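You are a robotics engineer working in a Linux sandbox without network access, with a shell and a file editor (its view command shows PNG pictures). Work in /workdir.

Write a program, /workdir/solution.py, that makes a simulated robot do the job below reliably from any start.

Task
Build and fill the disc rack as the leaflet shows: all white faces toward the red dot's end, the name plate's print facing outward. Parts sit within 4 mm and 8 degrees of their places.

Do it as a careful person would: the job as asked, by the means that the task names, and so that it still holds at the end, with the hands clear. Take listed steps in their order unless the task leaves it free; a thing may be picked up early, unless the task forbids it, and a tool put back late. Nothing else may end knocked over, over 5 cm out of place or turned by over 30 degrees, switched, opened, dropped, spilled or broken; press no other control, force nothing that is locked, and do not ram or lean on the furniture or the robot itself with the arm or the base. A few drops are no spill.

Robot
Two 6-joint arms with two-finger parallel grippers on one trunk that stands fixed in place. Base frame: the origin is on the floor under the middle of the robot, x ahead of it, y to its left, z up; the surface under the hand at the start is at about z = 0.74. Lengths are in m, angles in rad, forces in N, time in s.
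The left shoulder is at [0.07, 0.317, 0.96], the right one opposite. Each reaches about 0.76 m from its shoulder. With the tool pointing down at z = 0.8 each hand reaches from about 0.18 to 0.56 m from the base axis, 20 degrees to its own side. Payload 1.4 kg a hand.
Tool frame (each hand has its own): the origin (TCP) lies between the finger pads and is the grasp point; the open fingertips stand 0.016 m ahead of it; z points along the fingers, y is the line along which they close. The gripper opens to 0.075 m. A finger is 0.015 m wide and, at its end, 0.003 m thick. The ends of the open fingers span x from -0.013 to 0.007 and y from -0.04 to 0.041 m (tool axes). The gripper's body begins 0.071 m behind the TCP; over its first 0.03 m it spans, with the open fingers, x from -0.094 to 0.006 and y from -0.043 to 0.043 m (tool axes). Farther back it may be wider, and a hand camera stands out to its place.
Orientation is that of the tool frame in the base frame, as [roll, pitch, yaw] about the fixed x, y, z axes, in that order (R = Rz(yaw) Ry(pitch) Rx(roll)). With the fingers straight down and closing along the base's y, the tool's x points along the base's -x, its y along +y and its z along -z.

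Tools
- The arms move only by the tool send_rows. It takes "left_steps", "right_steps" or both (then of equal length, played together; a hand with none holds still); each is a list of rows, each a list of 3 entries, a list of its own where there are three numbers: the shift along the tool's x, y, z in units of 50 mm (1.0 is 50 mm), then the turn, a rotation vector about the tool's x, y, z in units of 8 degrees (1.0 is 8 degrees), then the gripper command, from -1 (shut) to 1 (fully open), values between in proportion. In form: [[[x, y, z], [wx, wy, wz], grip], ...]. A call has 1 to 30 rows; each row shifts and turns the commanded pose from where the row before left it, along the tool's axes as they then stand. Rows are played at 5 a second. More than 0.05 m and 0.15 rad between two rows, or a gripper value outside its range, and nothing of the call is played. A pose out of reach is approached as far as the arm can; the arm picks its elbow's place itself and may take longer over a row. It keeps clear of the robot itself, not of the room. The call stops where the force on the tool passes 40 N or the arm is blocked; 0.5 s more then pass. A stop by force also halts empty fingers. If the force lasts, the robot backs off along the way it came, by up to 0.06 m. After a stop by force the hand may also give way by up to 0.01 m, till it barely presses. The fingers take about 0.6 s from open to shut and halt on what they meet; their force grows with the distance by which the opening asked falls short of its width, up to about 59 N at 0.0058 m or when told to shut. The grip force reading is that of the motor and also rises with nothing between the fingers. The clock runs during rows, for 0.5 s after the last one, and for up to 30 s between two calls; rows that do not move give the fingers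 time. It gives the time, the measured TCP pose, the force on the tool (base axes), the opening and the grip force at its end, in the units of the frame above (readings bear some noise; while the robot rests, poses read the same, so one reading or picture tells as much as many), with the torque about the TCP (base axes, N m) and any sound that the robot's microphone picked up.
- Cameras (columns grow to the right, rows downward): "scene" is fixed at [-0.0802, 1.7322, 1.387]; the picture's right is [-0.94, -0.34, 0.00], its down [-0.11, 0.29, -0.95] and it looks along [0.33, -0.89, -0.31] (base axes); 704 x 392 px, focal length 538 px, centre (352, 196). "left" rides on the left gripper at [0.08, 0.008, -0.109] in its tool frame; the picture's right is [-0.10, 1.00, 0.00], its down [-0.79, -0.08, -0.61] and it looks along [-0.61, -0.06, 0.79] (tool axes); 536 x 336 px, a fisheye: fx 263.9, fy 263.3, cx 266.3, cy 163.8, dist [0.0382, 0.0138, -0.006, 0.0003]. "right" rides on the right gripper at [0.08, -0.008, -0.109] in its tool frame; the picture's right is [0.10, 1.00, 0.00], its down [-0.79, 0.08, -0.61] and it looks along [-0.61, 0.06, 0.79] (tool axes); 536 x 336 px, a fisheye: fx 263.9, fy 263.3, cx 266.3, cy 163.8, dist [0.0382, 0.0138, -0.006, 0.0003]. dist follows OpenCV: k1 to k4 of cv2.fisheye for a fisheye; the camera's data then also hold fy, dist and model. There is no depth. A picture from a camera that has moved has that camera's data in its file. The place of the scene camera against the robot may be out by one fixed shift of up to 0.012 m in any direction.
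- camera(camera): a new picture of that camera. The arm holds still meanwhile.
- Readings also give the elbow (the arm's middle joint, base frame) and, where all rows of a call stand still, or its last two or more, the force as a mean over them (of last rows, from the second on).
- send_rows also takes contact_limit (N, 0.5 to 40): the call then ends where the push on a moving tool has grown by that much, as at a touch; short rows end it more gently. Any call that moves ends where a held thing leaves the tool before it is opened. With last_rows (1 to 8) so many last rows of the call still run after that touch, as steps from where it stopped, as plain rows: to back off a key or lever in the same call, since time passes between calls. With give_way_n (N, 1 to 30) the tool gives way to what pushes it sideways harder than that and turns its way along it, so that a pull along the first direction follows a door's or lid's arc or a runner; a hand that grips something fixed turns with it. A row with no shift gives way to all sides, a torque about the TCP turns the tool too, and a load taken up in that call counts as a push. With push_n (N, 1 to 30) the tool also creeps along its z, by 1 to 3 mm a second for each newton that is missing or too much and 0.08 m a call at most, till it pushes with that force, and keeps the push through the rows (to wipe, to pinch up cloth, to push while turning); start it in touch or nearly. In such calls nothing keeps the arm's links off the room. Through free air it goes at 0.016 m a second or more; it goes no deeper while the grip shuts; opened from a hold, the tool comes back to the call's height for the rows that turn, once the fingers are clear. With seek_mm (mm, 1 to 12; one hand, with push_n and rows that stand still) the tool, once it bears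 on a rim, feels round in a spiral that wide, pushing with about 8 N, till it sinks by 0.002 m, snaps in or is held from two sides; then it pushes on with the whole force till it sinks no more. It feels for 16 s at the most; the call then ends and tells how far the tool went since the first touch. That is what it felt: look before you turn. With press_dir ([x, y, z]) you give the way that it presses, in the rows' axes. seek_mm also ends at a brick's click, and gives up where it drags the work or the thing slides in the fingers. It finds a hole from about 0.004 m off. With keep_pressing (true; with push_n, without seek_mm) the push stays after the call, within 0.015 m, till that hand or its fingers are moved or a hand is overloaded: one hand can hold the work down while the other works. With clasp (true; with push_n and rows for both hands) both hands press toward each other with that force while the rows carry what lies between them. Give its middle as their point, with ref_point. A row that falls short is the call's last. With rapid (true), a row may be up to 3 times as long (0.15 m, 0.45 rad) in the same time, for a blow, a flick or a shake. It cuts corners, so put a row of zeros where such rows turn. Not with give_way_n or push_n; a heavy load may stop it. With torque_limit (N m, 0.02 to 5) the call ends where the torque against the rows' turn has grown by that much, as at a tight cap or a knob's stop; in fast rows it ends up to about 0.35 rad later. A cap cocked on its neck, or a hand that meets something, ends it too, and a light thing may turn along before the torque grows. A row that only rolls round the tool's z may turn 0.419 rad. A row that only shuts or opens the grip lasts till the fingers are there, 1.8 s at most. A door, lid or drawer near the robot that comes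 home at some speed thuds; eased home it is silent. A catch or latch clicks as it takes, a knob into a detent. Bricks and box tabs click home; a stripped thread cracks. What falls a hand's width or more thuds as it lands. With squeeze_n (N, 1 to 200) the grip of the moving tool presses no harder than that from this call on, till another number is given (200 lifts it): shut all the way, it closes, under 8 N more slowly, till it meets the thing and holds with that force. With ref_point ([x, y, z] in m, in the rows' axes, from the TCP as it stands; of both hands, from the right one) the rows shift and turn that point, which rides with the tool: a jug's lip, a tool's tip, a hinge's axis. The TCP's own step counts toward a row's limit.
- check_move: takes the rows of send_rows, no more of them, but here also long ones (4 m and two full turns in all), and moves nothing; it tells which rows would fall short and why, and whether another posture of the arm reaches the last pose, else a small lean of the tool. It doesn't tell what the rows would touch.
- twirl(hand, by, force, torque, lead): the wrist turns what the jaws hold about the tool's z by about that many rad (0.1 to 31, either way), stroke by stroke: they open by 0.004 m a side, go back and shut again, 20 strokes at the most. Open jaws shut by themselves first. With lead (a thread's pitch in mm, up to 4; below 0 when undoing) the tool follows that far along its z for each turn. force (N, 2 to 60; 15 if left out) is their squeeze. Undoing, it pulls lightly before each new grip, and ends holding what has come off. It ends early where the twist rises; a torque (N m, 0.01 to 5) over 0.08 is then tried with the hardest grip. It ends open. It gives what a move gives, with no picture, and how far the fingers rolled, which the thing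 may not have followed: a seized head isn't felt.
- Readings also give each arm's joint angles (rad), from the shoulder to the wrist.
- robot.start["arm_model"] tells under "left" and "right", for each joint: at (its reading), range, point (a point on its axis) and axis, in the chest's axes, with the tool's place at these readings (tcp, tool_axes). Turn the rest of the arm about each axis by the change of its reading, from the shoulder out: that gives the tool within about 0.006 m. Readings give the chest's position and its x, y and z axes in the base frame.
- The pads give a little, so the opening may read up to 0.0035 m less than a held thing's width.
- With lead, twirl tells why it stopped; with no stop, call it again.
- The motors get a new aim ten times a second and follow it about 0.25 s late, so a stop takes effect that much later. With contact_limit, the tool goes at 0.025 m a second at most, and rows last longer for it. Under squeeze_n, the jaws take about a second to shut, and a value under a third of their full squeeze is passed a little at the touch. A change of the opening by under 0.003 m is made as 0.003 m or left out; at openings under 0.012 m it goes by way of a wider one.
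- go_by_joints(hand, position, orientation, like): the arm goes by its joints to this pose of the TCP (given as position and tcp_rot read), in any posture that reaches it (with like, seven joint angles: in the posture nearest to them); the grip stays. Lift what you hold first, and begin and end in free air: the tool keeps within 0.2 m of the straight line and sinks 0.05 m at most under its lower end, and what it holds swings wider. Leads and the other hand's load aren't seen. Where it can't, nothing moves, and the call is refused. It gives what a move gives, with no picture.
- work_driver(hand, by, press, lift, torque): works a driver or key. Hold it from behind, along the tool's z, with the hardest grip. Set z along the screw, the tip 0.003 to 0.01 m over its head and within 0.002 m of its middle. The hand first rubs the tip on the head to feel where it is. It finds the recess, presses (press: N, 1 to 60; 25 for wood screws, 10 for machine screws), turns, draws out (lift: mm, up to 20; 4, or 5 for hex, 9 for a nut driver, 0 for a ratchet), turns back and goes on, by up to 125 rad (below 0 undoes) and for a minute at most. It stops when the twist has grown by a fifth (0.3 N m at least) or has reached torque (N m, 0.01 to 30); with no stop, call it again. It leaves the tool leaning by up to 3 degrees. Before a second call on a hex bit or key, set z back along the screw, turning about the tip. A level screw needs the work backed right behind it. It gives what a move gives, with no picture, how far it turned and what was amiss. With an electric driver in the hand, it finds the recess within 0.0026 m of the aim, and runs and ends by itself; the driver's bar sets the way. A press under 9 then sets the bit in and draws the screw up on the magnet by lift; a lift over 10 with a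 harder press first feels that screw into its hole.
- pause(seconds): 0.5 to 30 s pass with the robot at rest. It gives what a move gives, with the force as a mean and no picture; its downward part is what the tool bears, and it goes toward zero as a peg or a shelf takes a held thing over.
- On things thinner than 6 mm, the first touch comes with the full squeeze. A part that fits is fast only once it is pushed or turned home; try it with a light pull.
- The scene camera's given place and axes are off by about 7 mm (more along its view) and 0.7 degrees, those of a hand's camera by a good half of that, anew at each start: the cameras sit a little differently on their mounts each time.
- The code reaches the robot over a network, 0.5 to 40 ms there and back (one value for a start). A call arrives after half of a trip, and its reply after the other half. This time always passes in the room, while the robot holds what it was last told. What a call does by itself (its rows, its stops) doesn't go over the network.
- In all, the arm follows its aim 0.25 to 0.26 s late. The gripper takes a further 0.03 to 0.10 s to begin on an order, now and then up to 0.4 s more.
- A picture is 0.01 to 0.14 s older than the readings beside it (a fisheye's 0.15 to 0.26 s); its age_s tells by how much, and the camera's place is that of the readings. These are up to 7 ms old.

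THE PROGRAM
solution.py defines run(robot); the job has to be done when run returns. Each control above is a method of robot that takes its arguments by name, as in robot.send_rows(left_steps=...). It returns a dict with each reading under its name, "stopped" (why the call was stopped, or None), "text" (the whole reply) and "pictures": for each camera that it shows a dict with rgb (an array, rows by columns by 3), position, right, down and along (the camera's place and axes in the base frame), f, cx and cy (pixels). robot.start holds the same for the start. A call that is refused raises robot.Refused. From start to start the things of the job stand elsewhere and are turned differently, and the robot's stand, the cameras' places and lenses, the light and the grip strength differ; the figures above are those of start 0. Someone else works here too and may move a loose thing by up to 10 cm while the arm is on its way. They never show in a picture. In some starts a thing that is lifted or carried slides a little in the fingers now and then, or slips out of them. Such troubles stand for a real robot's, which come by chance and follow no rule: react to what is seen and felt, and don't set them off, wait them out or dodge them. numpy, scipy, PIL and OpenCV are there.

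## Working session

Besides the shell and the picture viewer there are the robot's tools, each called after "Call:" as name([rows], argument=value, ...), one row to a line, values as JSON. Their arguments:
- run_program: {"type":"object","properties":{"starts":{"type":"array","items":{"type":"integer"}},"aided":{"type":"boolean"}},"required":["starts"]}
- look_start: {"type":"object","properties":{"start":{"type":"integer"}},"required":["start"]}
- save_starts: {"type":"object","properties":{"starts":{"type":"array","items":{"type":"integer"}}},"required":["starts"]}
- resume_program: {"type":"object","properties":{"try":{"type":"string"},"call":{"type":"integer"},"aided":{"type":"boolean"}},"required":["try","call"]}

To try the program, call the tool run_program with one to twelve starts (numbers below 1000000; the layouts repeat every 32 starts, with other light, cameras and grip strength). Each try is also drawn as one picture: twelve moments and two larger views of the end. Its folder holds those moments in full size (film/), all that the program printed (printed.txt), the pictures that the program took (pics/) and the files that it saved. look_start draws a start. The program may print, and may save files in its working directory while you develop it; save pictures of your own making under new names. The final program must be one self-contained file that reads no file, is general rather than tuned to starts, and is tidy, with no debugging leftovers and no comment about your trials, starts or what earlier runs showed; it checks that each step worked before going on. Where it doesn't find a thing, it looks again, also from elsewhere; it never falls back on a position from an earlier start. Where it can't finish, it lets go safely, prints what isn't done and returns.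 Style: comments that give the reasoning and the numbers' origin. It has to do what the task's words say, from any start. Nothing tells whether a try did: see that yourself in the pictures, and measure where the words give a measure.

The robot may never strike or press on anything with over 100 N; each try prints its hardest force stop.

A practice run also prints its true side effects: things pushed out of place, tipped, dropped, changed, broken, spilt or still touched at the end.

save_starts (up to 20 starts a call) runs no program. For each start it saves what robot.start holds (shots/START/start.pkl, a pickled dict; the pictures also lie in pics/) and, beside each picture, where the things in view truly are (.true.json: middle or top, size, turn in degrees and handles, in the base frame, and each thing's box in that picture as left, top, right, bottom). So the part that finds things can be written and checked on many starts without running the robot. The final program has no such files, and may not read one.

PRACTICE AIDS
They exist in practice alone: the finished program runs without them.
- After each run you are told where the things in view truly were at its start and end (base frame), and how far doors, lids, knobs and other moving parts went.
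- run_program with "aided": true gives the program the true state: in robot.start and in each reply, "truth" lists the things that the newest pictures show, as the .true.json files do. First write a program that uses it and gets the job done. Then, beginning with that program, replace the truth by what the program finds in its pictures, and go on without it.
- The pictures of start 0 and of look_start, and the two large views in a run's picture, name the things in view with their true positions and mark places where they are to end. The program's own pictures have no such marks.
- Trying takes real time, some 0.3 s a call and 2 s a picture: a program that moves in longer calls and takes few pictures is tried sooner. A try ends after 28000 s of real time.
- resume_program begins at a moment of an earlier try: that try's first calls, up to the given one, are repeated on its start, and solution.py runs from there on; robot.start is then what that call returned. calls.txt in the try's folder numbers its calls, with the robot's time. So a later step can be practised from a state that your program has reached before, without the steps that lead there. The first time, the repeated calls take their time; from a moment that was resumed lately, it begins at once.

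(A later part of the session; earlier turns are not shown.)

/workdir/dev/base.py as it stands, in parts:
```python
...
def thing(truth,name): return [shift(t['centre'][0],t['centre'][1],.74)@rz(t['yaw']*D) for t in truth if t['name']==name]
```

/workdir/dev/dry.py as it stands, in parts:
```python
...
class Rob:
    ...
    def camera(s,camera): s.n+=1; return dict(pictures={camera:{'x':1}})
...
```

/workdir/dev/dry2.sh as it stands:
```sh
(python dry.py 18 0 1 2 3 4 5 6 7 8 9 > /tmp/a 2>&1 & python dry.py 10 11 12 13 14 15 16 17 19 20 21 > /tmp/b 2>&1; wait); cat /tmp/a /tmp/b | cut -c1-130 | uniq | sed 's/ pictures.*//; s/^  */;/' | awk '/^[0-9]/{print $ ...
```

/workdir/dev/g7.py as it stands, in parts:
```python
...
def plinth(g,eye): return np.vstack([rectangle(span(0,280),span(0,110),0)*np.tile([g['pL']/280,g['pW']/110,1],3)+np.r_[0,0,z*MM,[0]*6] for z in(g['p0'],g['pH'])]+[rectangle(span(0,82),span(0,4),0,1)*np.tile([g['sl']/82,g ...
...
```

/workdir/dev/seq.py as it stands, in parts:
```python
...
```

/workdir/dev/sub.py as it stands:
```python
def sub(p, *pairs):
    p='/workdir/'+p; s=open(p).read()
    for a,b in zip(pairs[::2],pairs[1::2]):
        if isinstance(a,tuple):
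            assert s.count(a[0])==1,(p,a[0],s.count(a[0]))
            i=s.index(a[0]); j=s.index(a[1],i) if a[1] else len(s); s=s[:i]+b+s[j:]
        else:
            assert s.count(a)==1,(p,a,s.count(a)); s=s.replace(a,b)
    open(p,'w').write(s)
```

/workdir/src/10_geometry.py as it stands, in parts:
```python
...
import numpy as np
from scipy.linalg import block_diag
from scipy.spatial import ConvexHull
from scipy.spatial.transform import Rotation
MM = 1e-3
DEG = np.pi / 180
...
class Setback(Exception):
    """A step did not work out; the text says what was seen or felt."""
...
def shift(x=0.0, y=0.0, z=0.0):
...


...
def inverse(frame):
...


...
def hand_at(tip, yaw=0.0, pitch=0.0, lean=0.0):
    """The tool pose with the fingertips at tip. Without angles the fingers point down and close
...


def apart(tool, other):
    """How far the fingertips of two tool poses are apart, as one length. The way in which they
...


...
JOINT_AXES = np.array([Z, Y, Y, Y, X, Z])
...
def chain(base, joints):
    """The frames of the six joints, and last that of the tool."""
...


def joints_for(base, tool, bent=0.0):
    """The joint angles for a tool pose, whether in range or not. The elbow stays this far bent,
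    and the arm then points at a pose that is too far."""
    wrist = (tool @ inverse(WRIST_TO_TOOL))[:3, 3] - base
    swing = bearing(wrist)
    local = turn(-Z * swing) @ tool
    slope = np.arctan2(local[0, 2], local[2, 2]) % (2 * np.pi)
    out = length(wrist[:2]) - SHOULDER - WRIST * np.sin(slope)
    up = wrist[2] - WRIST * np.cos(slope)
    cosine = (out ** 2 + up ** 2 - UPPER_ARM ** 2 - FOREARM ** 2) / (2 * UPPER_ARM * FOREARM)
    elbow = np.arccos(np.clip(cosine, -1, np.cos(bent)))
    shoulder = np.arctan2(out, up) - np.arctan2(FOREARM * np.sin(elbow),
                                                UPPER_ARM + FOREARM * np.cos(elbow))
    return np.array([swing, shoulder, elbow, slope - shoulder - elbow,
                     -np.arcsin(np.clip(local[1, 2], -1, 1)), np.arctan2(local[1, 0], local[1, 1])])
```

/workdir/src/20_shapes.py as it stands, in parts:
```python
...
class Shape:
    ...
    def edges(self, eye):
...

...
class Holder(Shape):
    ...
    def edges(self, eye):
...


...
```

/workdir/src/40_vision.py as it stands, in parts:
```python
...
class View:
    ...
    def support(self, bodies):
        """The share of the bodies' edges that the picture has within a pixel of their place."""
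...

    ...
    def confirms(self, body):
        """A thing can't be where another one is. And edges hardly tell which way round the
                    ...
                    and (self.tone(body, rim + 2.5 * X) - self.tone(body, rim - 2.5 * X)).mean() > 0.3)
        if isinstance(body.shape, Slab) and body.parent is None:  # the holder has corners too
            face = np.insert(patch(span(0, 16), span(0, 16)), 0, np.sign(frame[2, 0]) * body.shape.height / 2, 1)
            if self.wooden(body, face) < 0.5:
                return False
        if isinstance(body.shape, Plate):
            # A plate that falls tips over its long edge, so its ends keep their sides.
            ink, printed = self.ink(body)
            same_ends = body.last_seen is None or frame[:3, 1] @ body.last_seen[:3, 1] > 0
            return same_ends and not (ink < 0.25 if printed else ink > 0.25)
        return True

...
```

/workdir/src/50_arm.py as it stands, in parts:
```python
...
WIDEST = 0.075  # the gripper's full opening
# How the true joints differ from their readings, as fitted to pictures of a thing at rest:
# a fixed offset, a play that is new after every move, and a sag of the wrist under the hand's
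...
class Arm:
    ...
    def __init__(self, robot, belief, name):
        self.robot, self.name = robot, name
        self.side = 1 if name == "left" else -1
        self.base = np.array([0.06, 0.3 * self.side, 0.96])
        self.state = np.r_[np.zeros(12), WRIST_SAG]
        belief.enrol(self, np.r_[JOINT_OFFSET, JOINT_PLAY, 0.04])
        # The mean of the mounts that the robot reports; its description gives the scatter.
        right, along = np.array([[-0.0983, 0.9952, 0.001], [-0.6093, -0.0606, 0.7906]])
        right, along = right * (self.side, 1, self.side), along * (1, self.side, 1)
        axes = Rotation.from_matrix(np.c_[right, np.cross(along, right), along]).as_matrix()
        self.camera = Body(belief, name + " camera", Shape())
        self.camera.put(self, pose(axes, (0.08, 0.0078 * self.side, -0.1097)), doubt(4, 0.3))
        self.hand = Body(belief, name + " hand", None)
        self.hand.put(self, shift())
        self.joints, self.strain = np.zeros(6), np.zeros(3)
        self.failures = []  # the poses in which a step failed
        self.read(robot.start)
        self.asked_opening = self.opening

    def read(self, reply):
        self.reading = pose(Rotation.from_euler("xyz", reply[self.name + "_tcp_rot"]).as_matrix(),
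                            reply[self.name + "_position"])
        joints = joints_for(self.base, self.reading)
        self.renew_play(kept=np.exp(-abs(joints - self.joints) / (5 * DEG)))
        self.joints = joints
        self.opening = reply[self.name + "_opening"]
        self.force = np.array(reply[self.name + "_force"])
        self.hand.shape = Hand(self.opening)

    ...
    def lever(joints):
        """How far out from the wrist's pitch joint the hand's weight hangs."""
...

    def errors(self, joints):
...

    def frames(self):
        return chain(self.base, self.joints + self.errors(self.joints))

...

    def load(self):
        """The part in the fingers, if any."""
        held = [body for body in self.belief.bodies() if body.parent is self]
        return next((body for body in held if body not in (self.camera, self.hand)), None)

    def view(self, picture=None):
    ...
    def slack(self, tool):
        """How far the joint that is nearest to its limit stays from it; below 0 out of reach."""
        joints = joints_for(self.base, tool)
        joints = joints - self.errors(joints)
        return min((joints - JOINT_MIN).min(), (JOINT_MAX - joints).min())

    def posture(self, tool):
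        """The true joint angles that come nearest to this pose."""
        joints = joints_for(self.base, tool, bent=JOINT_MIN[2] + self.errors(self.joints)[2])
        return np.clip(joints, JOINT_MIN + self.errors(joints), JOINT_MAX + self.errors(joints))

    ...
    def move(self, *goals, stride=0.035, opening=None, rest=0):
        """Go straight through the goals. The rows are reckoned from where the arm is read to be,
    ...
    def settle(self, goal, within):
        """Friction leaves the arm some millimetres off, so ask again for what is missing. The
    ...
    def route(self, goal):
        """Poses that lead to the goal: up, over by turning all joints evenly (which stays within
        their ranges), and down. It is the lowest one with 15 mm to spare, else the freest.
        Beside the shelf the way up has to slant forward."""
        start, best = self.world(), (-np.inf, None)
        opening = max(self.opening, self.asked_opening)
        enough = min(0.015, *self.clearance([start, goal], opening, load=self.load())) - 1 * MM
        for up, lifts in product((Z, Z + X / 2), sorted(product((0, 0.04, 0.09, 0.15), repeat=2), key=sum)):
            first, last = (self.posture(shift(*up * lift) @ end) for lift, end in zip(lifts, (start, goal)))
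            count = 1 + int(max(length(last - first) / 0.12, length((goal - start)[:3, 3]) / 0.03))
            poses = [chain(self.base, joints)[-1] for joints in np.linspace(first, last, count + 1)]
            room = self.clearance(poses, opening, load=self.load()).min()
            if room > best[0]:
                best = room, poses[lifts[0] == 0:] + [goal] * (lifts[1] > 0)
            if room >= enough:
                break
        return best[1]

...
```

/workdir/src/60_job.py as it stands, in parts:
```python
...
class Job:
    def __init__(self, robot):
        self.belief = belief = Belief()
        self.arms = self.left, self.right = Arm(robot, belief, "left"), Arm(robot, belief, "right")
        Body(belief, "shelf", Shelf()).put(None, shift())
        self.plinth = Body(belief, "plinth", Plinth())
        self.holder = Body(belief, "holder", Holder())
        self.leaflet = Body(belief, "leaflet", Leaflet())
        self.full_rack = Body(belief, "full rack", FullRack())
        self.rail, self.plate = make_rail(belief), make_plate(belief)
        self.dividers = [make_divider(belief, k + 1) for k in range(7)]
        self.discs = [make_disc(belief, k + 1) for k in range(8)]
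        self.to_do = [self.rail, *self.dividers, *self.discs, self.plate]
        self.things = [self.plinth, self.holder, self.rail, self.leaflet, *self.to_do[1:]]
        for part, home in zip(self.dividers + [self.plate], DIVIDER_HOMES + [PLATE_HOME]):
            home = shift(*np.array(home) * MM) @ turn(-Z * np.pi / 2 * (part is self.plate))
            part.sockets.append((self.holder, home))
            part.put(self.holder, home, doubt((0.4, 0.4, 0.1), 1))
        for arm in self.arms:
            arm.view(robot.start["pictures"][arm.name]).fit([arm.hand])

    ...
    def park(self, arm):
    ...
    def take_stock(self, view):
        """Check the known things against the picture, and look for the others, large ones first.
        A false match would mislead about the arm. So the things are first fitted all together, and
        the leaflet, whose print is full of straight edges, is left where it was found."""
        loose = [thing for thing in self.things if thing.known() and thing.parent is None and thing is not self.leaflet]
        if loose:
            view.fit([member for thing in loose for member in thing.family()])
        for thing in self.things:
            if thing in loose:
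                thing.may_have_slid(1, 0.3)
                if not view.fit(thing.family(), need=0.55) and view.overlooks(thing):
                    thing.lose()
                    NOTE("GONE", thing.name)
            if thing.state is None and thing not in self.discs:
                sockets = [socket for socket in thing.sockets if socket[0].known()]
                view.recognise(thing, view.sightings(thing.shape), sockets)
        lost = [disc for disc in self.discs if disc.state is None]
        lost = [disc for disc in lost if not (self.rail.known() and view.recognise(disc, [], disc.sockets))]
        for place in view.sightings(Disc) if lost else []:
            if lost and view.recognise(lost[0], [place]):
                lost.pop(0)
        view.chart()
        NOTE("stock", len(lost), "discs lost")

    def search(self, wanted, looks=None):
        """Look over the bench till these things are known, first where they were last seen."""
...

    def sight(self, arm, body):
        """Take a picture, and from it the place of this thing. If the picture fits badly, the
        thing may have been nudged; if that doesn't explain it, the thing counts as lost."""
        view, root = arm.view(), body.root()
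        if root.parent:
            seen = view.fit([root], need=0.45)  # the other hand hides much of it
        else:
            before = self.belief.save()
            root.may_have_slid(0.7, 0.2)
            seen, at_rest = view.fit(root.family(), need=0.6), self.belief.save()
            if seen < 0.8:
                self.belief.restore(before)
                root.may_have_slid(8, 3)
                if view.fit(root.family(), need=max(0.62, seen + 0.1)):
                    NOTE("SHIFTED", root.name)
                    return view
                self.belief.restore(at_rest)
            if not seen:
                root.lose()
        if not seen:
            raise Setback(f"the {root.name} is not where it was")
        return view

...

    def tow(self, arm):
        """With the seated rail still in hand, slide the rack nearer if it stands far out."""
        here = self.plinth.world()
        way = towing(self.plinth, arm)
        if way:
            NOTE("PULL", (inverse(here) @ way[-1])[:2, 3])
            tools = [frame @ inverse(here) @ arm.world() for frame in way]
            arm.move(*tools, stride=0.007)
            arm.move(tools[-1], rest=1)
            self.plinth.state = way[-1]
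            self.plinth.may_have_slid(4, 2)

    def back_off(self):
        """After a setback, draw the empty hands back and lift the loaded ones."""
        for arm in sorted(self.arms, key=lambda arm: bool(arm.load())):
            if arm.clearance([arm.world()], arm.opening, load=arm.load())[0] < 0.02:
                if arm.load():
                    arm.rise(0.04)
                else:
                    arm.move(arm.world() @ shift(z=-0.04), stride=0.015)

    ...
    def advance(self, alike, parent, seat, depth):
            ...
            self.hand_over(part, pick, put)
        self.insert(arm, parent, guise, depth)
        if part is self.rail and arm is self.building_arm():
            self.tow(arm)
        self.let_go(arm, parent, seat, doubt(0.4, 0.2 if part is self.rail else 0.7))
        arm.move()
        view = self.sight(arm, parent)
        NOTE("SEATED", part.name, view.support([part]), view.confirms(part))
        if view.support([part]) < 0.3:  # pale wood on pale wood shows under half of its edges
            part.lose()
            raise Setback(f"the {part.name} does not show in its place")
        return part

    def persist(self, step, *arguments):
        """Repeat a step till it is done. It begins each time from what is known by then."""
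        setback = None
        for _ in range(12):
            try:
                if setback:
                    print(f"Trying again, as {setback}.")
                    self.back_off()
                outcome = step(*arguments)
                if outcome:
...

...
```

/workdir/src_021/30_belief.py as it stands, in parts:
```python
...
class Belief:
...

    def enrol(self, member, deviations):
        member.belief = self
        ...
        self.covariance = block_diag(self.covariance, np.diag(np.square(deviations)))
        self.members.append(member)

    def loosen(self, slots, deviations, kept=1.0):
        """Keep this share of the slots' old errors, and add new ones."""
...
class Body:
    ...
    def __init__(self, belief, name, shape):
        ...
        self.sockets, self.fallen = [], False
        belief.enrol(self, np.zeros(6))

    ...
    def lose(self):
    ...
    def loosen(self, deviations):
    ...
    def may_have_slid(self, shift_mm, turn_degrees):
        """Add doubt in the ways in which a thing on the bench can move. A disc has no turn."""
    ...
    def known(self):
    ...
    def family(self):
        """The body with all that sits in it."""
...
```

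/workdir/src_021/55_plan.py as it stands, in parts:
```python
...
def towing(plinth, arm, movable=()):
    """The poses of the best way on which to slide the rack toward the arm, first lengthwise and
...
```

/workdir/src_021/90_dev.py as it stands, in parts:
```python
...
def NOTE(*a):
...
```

View /workdir/v/m.png

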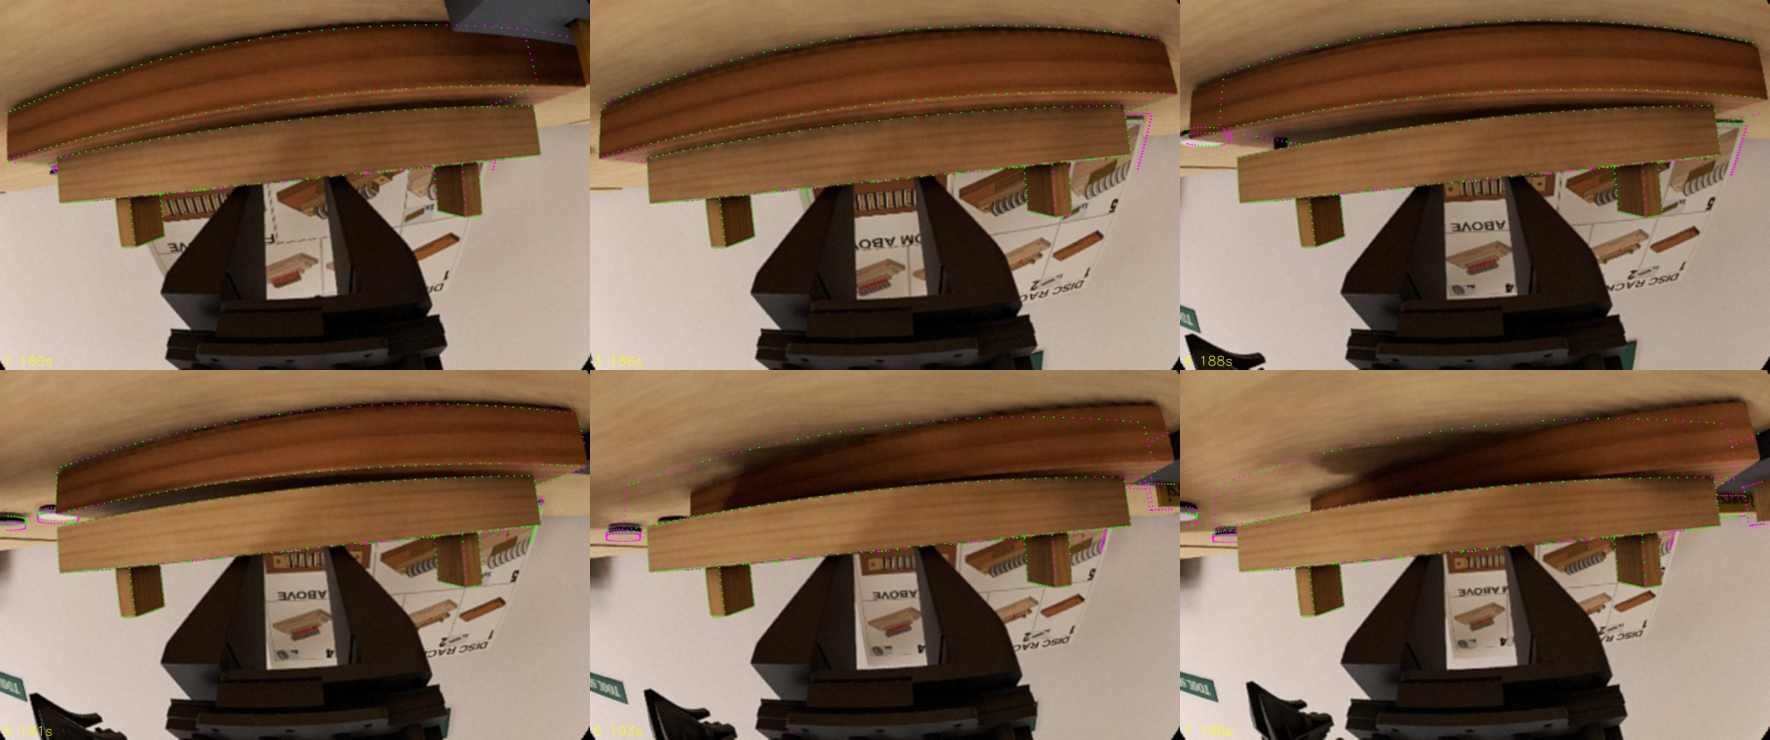

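```bash
cd /workdir && cp -r src src_025 && cd dev && python - <<'E'
from sub import sub
sub('src/10_geometry.py','''def joints_for(base''','''def joint_twists(frames):
    """A column for each joint of a chain: the speed that it gives the origin, then its spin."""
    frames = np.array(frames[:6])
    axes = np.einsum("nij,nj->ni", frames[:, :3, :3], JOINT_AXES)
    return np.c_[np.cross(frames[:, :3, 3], axes), axes].T


def joints_for(base''')
sub('src/50_arm.py',('# How the true joints differ','    def __init__(self, robot'),'''# How the true arm differs from its readings, as fitted to pictures of things at rest (which it
# explains to 1 mm): each joint has a fixed offset and a play that is new after every move, and the
# wrist sags under the hand's weight (rad for each metre of lever). With the hand pointing down
# 0.35 m ahead of the foot, the offsets only turn the hand, as if the foot had shifted against them.
JOINT_OFFSET = np.array([0.6, 0.6, 0.8, 3.5, 2, 2.5]) * DEG
JOINT_PLAY = np.array([0.15, 0.15, 0.15, 0.2, 0.2, 0.25]) * DEG
WRIST_SAG = 0.08
FOOT_AT_EASE = np.array([-0.35, 0, 0.1])
FOOT_SHIFTS = -joint_twists(chain(FOOT_AT_EASE, joints_for(FOOT_AT_EASE, hand_at(0 * Z))))[:3]


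class Arm:
    """One arm with its hand and camera. All poses that it takes and gives are true ones, as far
    as they are known; its state is the offsets, the play, the sag and the rest of the foot's shift."""

''',
'''        self.state = np.r_[np.zeros(12), WRIST_SAG]
        belief.enrol(self, np.r_[JOINT_OFFSET, JOINT_PLAY, 0.04])
''','''        belief.enrol(self, 16)
        self.forget_errors()
''',
'''    def read(self, reply):''','''    def forget_errors(self):
        self.state = np.r_[np.zeros(12), WRIST_SAG, np.zeros(3)]
        self.belief.loosen(self.slots, np.r_[JOINT_OFFSET, JOINT_PLAY, 0.03, [3 * MM] * 3], kept=0.0)

    def read(self, reply):''',
('    def frames(self):','    def load(self):'),'''    def foot(self):
        return self.base + FOOT_SHIFTS @ self.state[:6] + self.state[13:]

    def frames(self):
        return chain(self.foot(), self.joints + self.errors(self.joints))

    def world(self):
        return self.frames()[-1]

    def twists(self):
        joints, foot = joint_twists(self.frames()), np.eye(6, 3)
        twists = np.zeros((6, len(self.belief.covariance)))
        twists[:, self.slots] = np.c_[joints + foot @ FOOT_SHIFTS, joints,
                                      joints[:, 3] * self.lever(self.joints), foot]
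        return twists

''',
'joints = joints_for(self.base, tool)\n','joints = joints_for(self.foot(), tool)\n',
'joints_for(self.base, tool, bent','joints_for(self.foot(), tool, bent',
'poses = [chain(self.base, joints)','poses = [chain(self.foot(), joints)')
sub('src/30_belief.py',('    def enrol(self','        self.members.append'),'''    def enrol(self, member, count):
        member.belief = self
        member.slots = len(self.covariance) + np.arange(count)
        self.covariance = np.pad(self.covariance, (0, count))
''','belief.enrol(self, np.zeros(6))','belief.enrol(self, 6)')
sub('src/10_geometry.py','from scipy.linalg import block_diag\n','')
sub('src/60_job.py','for member in thing.family()])\n        for thing in self.things','for member in thing.family()], reach=45)\n        for thing in self.things',
('    def tow(self, arm):','    def back_off'),'''    def tow(self, arm):
        """With the seated rail still in hand, slide the rack nearer if it stands far out. Where a
        joint reverses, its friction lifts the hand by up to 5 mm, so it is aimed 8 mm too low."""
        way = towing(self.plinth, arm)
        if way:
            NOTE("PULL", (inverse(self.plinth.world()) @ way[-1])[:2, 3])
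            tool = inverse(self.plinth.world()) @ arm.world()
            arm.move(shift(z=-8 * MM) @ arm.world(), *(shift(z=-8 * MM) @ frame @ tool for frame in way),
                     stride=0.007)
            arm.settle(way[-1] @ tool, 2 * MM)
            self.plinth.state = way[-1]
            self.plinth.may_have_slid(3, 2)
            self.sight(arm, self.plinth)
            NOTE("TOWED", inverse(self.plinth.world() @ tool) @ arm.world(), arm.force)
            if apart(arm.world(), self.plinth.world() @ tool) > 5 * MM:
                raise Setback("the rail has come off its pegs")

''')
E
(python rs.py 025_start12 025_start13 > /tmp/r0 & python rs.py 025_start14 > /tmp/r1; wait); cat /tmp/r0 /tmp/r1
```

```text
Traceback (most recent call last):
Traceback (most recent call last):
  File "/workdir/dev/rs.py", line 16, in <module>
    job=Job(SimpleNamespace(start=st)); t=time.time(); lf=None
  File "/workdir/dev/rs.py", line 16, in <module>
    job=Job(SimpleNamespace(start=st)); t=time.time(); lf=None
  File "/workdir/src/60_job.py", line 31, in __init__
    self.arms = self.left, self.right = Arm(robot, belief, "left"), Arm(robot, belief, "right")
                                        ~~~^^^^^^^^^^^^^^^^^^^^^^^
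  File "/workdir/src/60_job.py", line 31, in __init__
    self.arms = self.left, self.right = Arm(robot, belief, "left"), Arm(robot, belief, "right")
                                        ~~~^^^^^^^^^^^^^^^^^^^^^^^
  File "/workdir/src/50_arm.py", line 37, in __init__
    self.read(robot.start)
    ~~~~~~~~~^^^^^^^^^^^^^
  File "/workdir/src/50_arm.py", line 37, in __init__
    self.read(robot.start)
    ~~~~~~~~~^^^^^^^^^^^^^
  File "/workdir/src/50_arm.py", line 48, in read
    self.renew_play(kept=np.exp(-abs(joints - self.joints) / (5 * DEG)))
    ~~~~~~~~~~~~~~~^^^^^^^^^^^^^^^^^^^^^^^^^^^^^^^^^^^^^^^^^^^^^^^^^^^^^
  File "/workdir/src/50_arm.py", line 48, in read
    self.renew_play(kept=np.exp(-abs(joints - self.joints) / (5 * DEG)))
    ~~~~~~~~~~~~~~~^^^^^^^^^^^^^^^^^^^^^^^^^^^^^^^^^^^^^^^^^^^^^^^^^^^^^
  File "/workdir/src/50_arm.py", line 55, in renew_play
    self.state = self.state * np.r_[np.ones(6), np.ones(6) * kept, 1]
                 ~~~~~~~~~~~^~~~~~~~~~~~~~~~~~~~~~~~~~~~~~~~~~~~~~~~~
  File "/workdir/src/50_arm.py", line 55, in renew_play
    self.state = self.state * np.r_[np.ones(6), np.ones(6) * kept, 1]
                 ~~~~~~~~~~~^~~~~~~~~~~~~~~~~~~~~~~~~~~~~~~~~~~~~~~~~
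ValueError: operands could not be broadcast together with shapes (16,) (13,) 
ValueError: operands could not be broadcast together with shapes (16,) (13,) 
```

```bash
cd /workdir/dev && python - <<'E'
from sub import sub
sub('src/50_arm.py','np.ones(6) * kept, 1]','np.ones(6) * kept, np.ones(4)]')
sub('src/60_job.py','''            arm.move(shift(z=-8 * MM) @ arm.world(), *(shift(z=-8 * MM) @ frame @ tool for frame in way),
                     stride=0.007)
''','''            pressing = [shift(z=-8 * MM) @ frame @ tool for frame in (self.plinth.world(), *way)]
            arm.move(*pressing, way[-1] @ tool, stride=0.007)
''')
E
(python rs.py 025_start12 025_start13[1-6] > /tmp/r0 & python rs.py 025_start13[79] 025_start14 > /tmp/r1; wait); cat /tmp/r0 /tmp/r1
```

```text
025_start128 8 [1 2 1 3] 8 swing [-0.1, 0.1] leaf 3 [640. 315. -89.] 14s
025_start131 5 [1 1 1 3] 8 swing [-0.2, 0.6] leaf 7 [708. 242. -90.] 12s
025_start132 5 [2 2 5 4] 8 swing [-0.4, 0.1] leaf 7 [739. 243. -91.] 12s
025_start133 3 [1 2 1 2] 8 swing [-0.1, 0.7] leaf 3 [612. 175. -87.] 7s
025_start135 3 [ 1 19  2  4] 8 swing [-0.1, 0.5] leaf 3 [652. 171. -89.] 6s
025_start136 10 [3 3 2 3] 8 swing [-0.6, 0.1] leaf 7 [644. 118. -95.] 17s
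025_start137 4 [5 3 5 3] 8 swing [0.2, 0.2] leaf 3 [550. 261. -78.] 14s
025_start139 8 [2 3 3 2] 8 swing [-0.1, 0.6] leaf 7 [746. 298. -90.] 15s
025_start143 7 [1 2 2 3] 8 swing [-0.3, 0.5] leaf 7 [687. 195. -91.] 13s
025_start146 10 [3 3 3 4] 8 swing [-0.1, 0.1] leaf 5 [ 713. -162. -138.] 12s
025_start147 5 [1 1 3 3] 8 swing [0.1, -0.1] leaf 7 [662. 129. -94.] 11s
025_start148 5 [2 2 2 3] 8 swing [0.0, 0.5] leaf 7 [728. 195. -83.] 12s
```

```bash
cd /workdir/dev && python - <<'E'
from sub import sub
sub('src/60_job.py','''    def sight(self, arm, body):''','''    def start_afresh(self):
        """One false match can spoil much of what is believed, so measure all of it anew."""
        for arm in self.arms:
            self.park(arm)
            arm.forget_errors()
        for thing in self.things:
            if thing.known() and thing.parent is None:
                thing.lose()
        self.search(self.things)

    def sight(self, arm, body):''',
'''        for _ in range(12):
            try:
                if setback:
                    print(f"Trying again, as {setback}.")
                    self.back_off()
''','''        for attempt in range(12):
            try:
                if setback:
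                    print(f"Trying again, as {setback}.")
                    self.back_off()
                    if attempt == 6:
                        self.start_afresh()
''')
E
grep -h SEATED ../runs/025*/log.txt | awk '{k=$5; ok=($0~/True/)?"T":"F"; n[k ok]++} END{for(i in n) print i,n[i]}'; grep -H SEATED ../runs/025*/log.txt | grep False | cut -c9-120 | head; python seq.py 025 | tail -8; cd .. && ./build.sh && cd dev && sh dry2.sh
```

```text
nameT 10
discT 80
railT 11
dividerT 77
start137 . AA. . ARBARBC ABARBC . . ARBC . . . . . . . . . 
start139 . AB. . . . ARBAARBC ABARBC ARBC . . . . . . . . . 
start143 . ARBC . ABAARBC . ABABARBC . ABARBARBC . . . . . . . . . 
start146  AC
start147 . ABARBC . . ARBC . . . . . . . . . . . A. 
start148 A. . ABARBC AA. ARBC . . . . . . . . . . . A. 
[(('disc', 1), 80), (('divider', 1), 42), (('divider', 2), 17), (('divider', 3), 11), (('divider', 4), 2), (('divider', 5), 2), (('divider', 6), 3), (('name', 1), 5), (('name', 2), 5), (('rail', 1), 9), (('rail', 2), 2)]
{'rail': [0.83, 0.85, 0.85, 0.87], 'divider': [0.6, 0.62, 0.63, 0.64], 'disc': [0.48, 0.59, 0.61, 0.61], 'name': [0.88, 0.9, 0.93, 0.93]}
1908 solution.py
18 825s 218;RELAY disc no. 1 right 0.11;RELAY disc no. 3 right 0.12;RELAY rail left 0.26;PLAN rail left 0.93 left 1.6 13 13;PULL [-0.12  0.2 ];DRAG disc no. 7 [ 0.21 -0.36];DRAG disc no. 7 [ 0.22 -0.32];DRAG disc no. 7 [ 0.23 -0.28];RELAY name plate right 1.63;RELAY name plate left 0.31;PLAN name plate right 0.15 right 0.07 22 22
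0 641s 188;RELAY rail left 0.34;PLAN name plate left 1.51 left 0.31 6 6
1 610s 185
2 628s 185
3 664s 192;PULL [ 0.   -0.04];DRAG disc no. 8 [0.7 0. ];DRAG disc no. 8 [ 0.67 -0.01]
4 642s 189;PULL [ 0.  -0.1];DRAG disc no. 8 [0.7  0.01];PLAN disc no. 8 right 1.64 left 0.2 17 0;PLAN name plate left 1.56 left 0.35 22 22
5 619s 187;PLAN name plate left 1.75 left 0.52 21 21
6 665s 191;RELAY disc no. 3 left 0.12;RELAY rail left 0.55
7 637s 188;DRAG name plate [0.6  0.52];PLAN name plate left 1.62 left 0.51 21 21
8 636s 188;PULL [-0.   -0.06];DRAG disc no. 7 [ 0.75 -0.23]
9 665s 192;RELAY rail left 2.59;DRAG disc no. 7 [ 0.18 -0.04];DRAG disc no. 7 [ 0.19 -0.  ];PLAN disc no. 8 right 1.94 left 0.1 10 0
10 672s 192;RELAY rail left 0.4;RELAY disc no. 8 left 0.93
11 650s 192;RELAY disc no. 8 left 3.24;PULL [ 0.   -0.04];RELAY disc no. 7 left 1.14
12 631s 185
13 686s 195;RELAY disc no. 2 left 0.11;RELAY disc no. 8 right 0.81;RELAY rail left 0.21;PULL [ 0.06 -0.18]
14 643s 188;RELAY rail left 0.46
15 625s 186
16 626s 190;RELAY rail left 0.47
17 688s 195;RELAY rail left 0.43;DRAG disc no. 6 [ 0.21 -0.05];RELAY disc no. 8 left 0.88
19 618s 186;PULL [0.  0.1];PLAN disc no. 8 left 0.12 right 0.39 12 1;route left  clear -0.002 slack 0.70 [0.448 0.161 0.854] [ 0.26  -0.142  0.808]
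20 659s 192;PULL [ 0.  -0.1];DRAG disc no. 8 [ 0.73 -0.08];DRAG disc no. 8 [ 0.69 -0.06]
21 625s 185
```

```bash
cd /workdir/dev && python - <<'E'
from sub import sub
sub('src/60_job.py','''        if view.support([part]) < 0.3:  # pale wood on pale wood shows under half of its edges
''','''        # Pale wood on pale wood shows only half of its edges.
        if view.support([part]) < 0.3 or not view.confirms(part):
''')
sub('src/40_vision.py','same_ends = body.last_seen is None or frame','same_ends = body.parent or body.last_seen is None or frame')
E
cd .. && ./build.sh
```

```text
1909 solution.py
```

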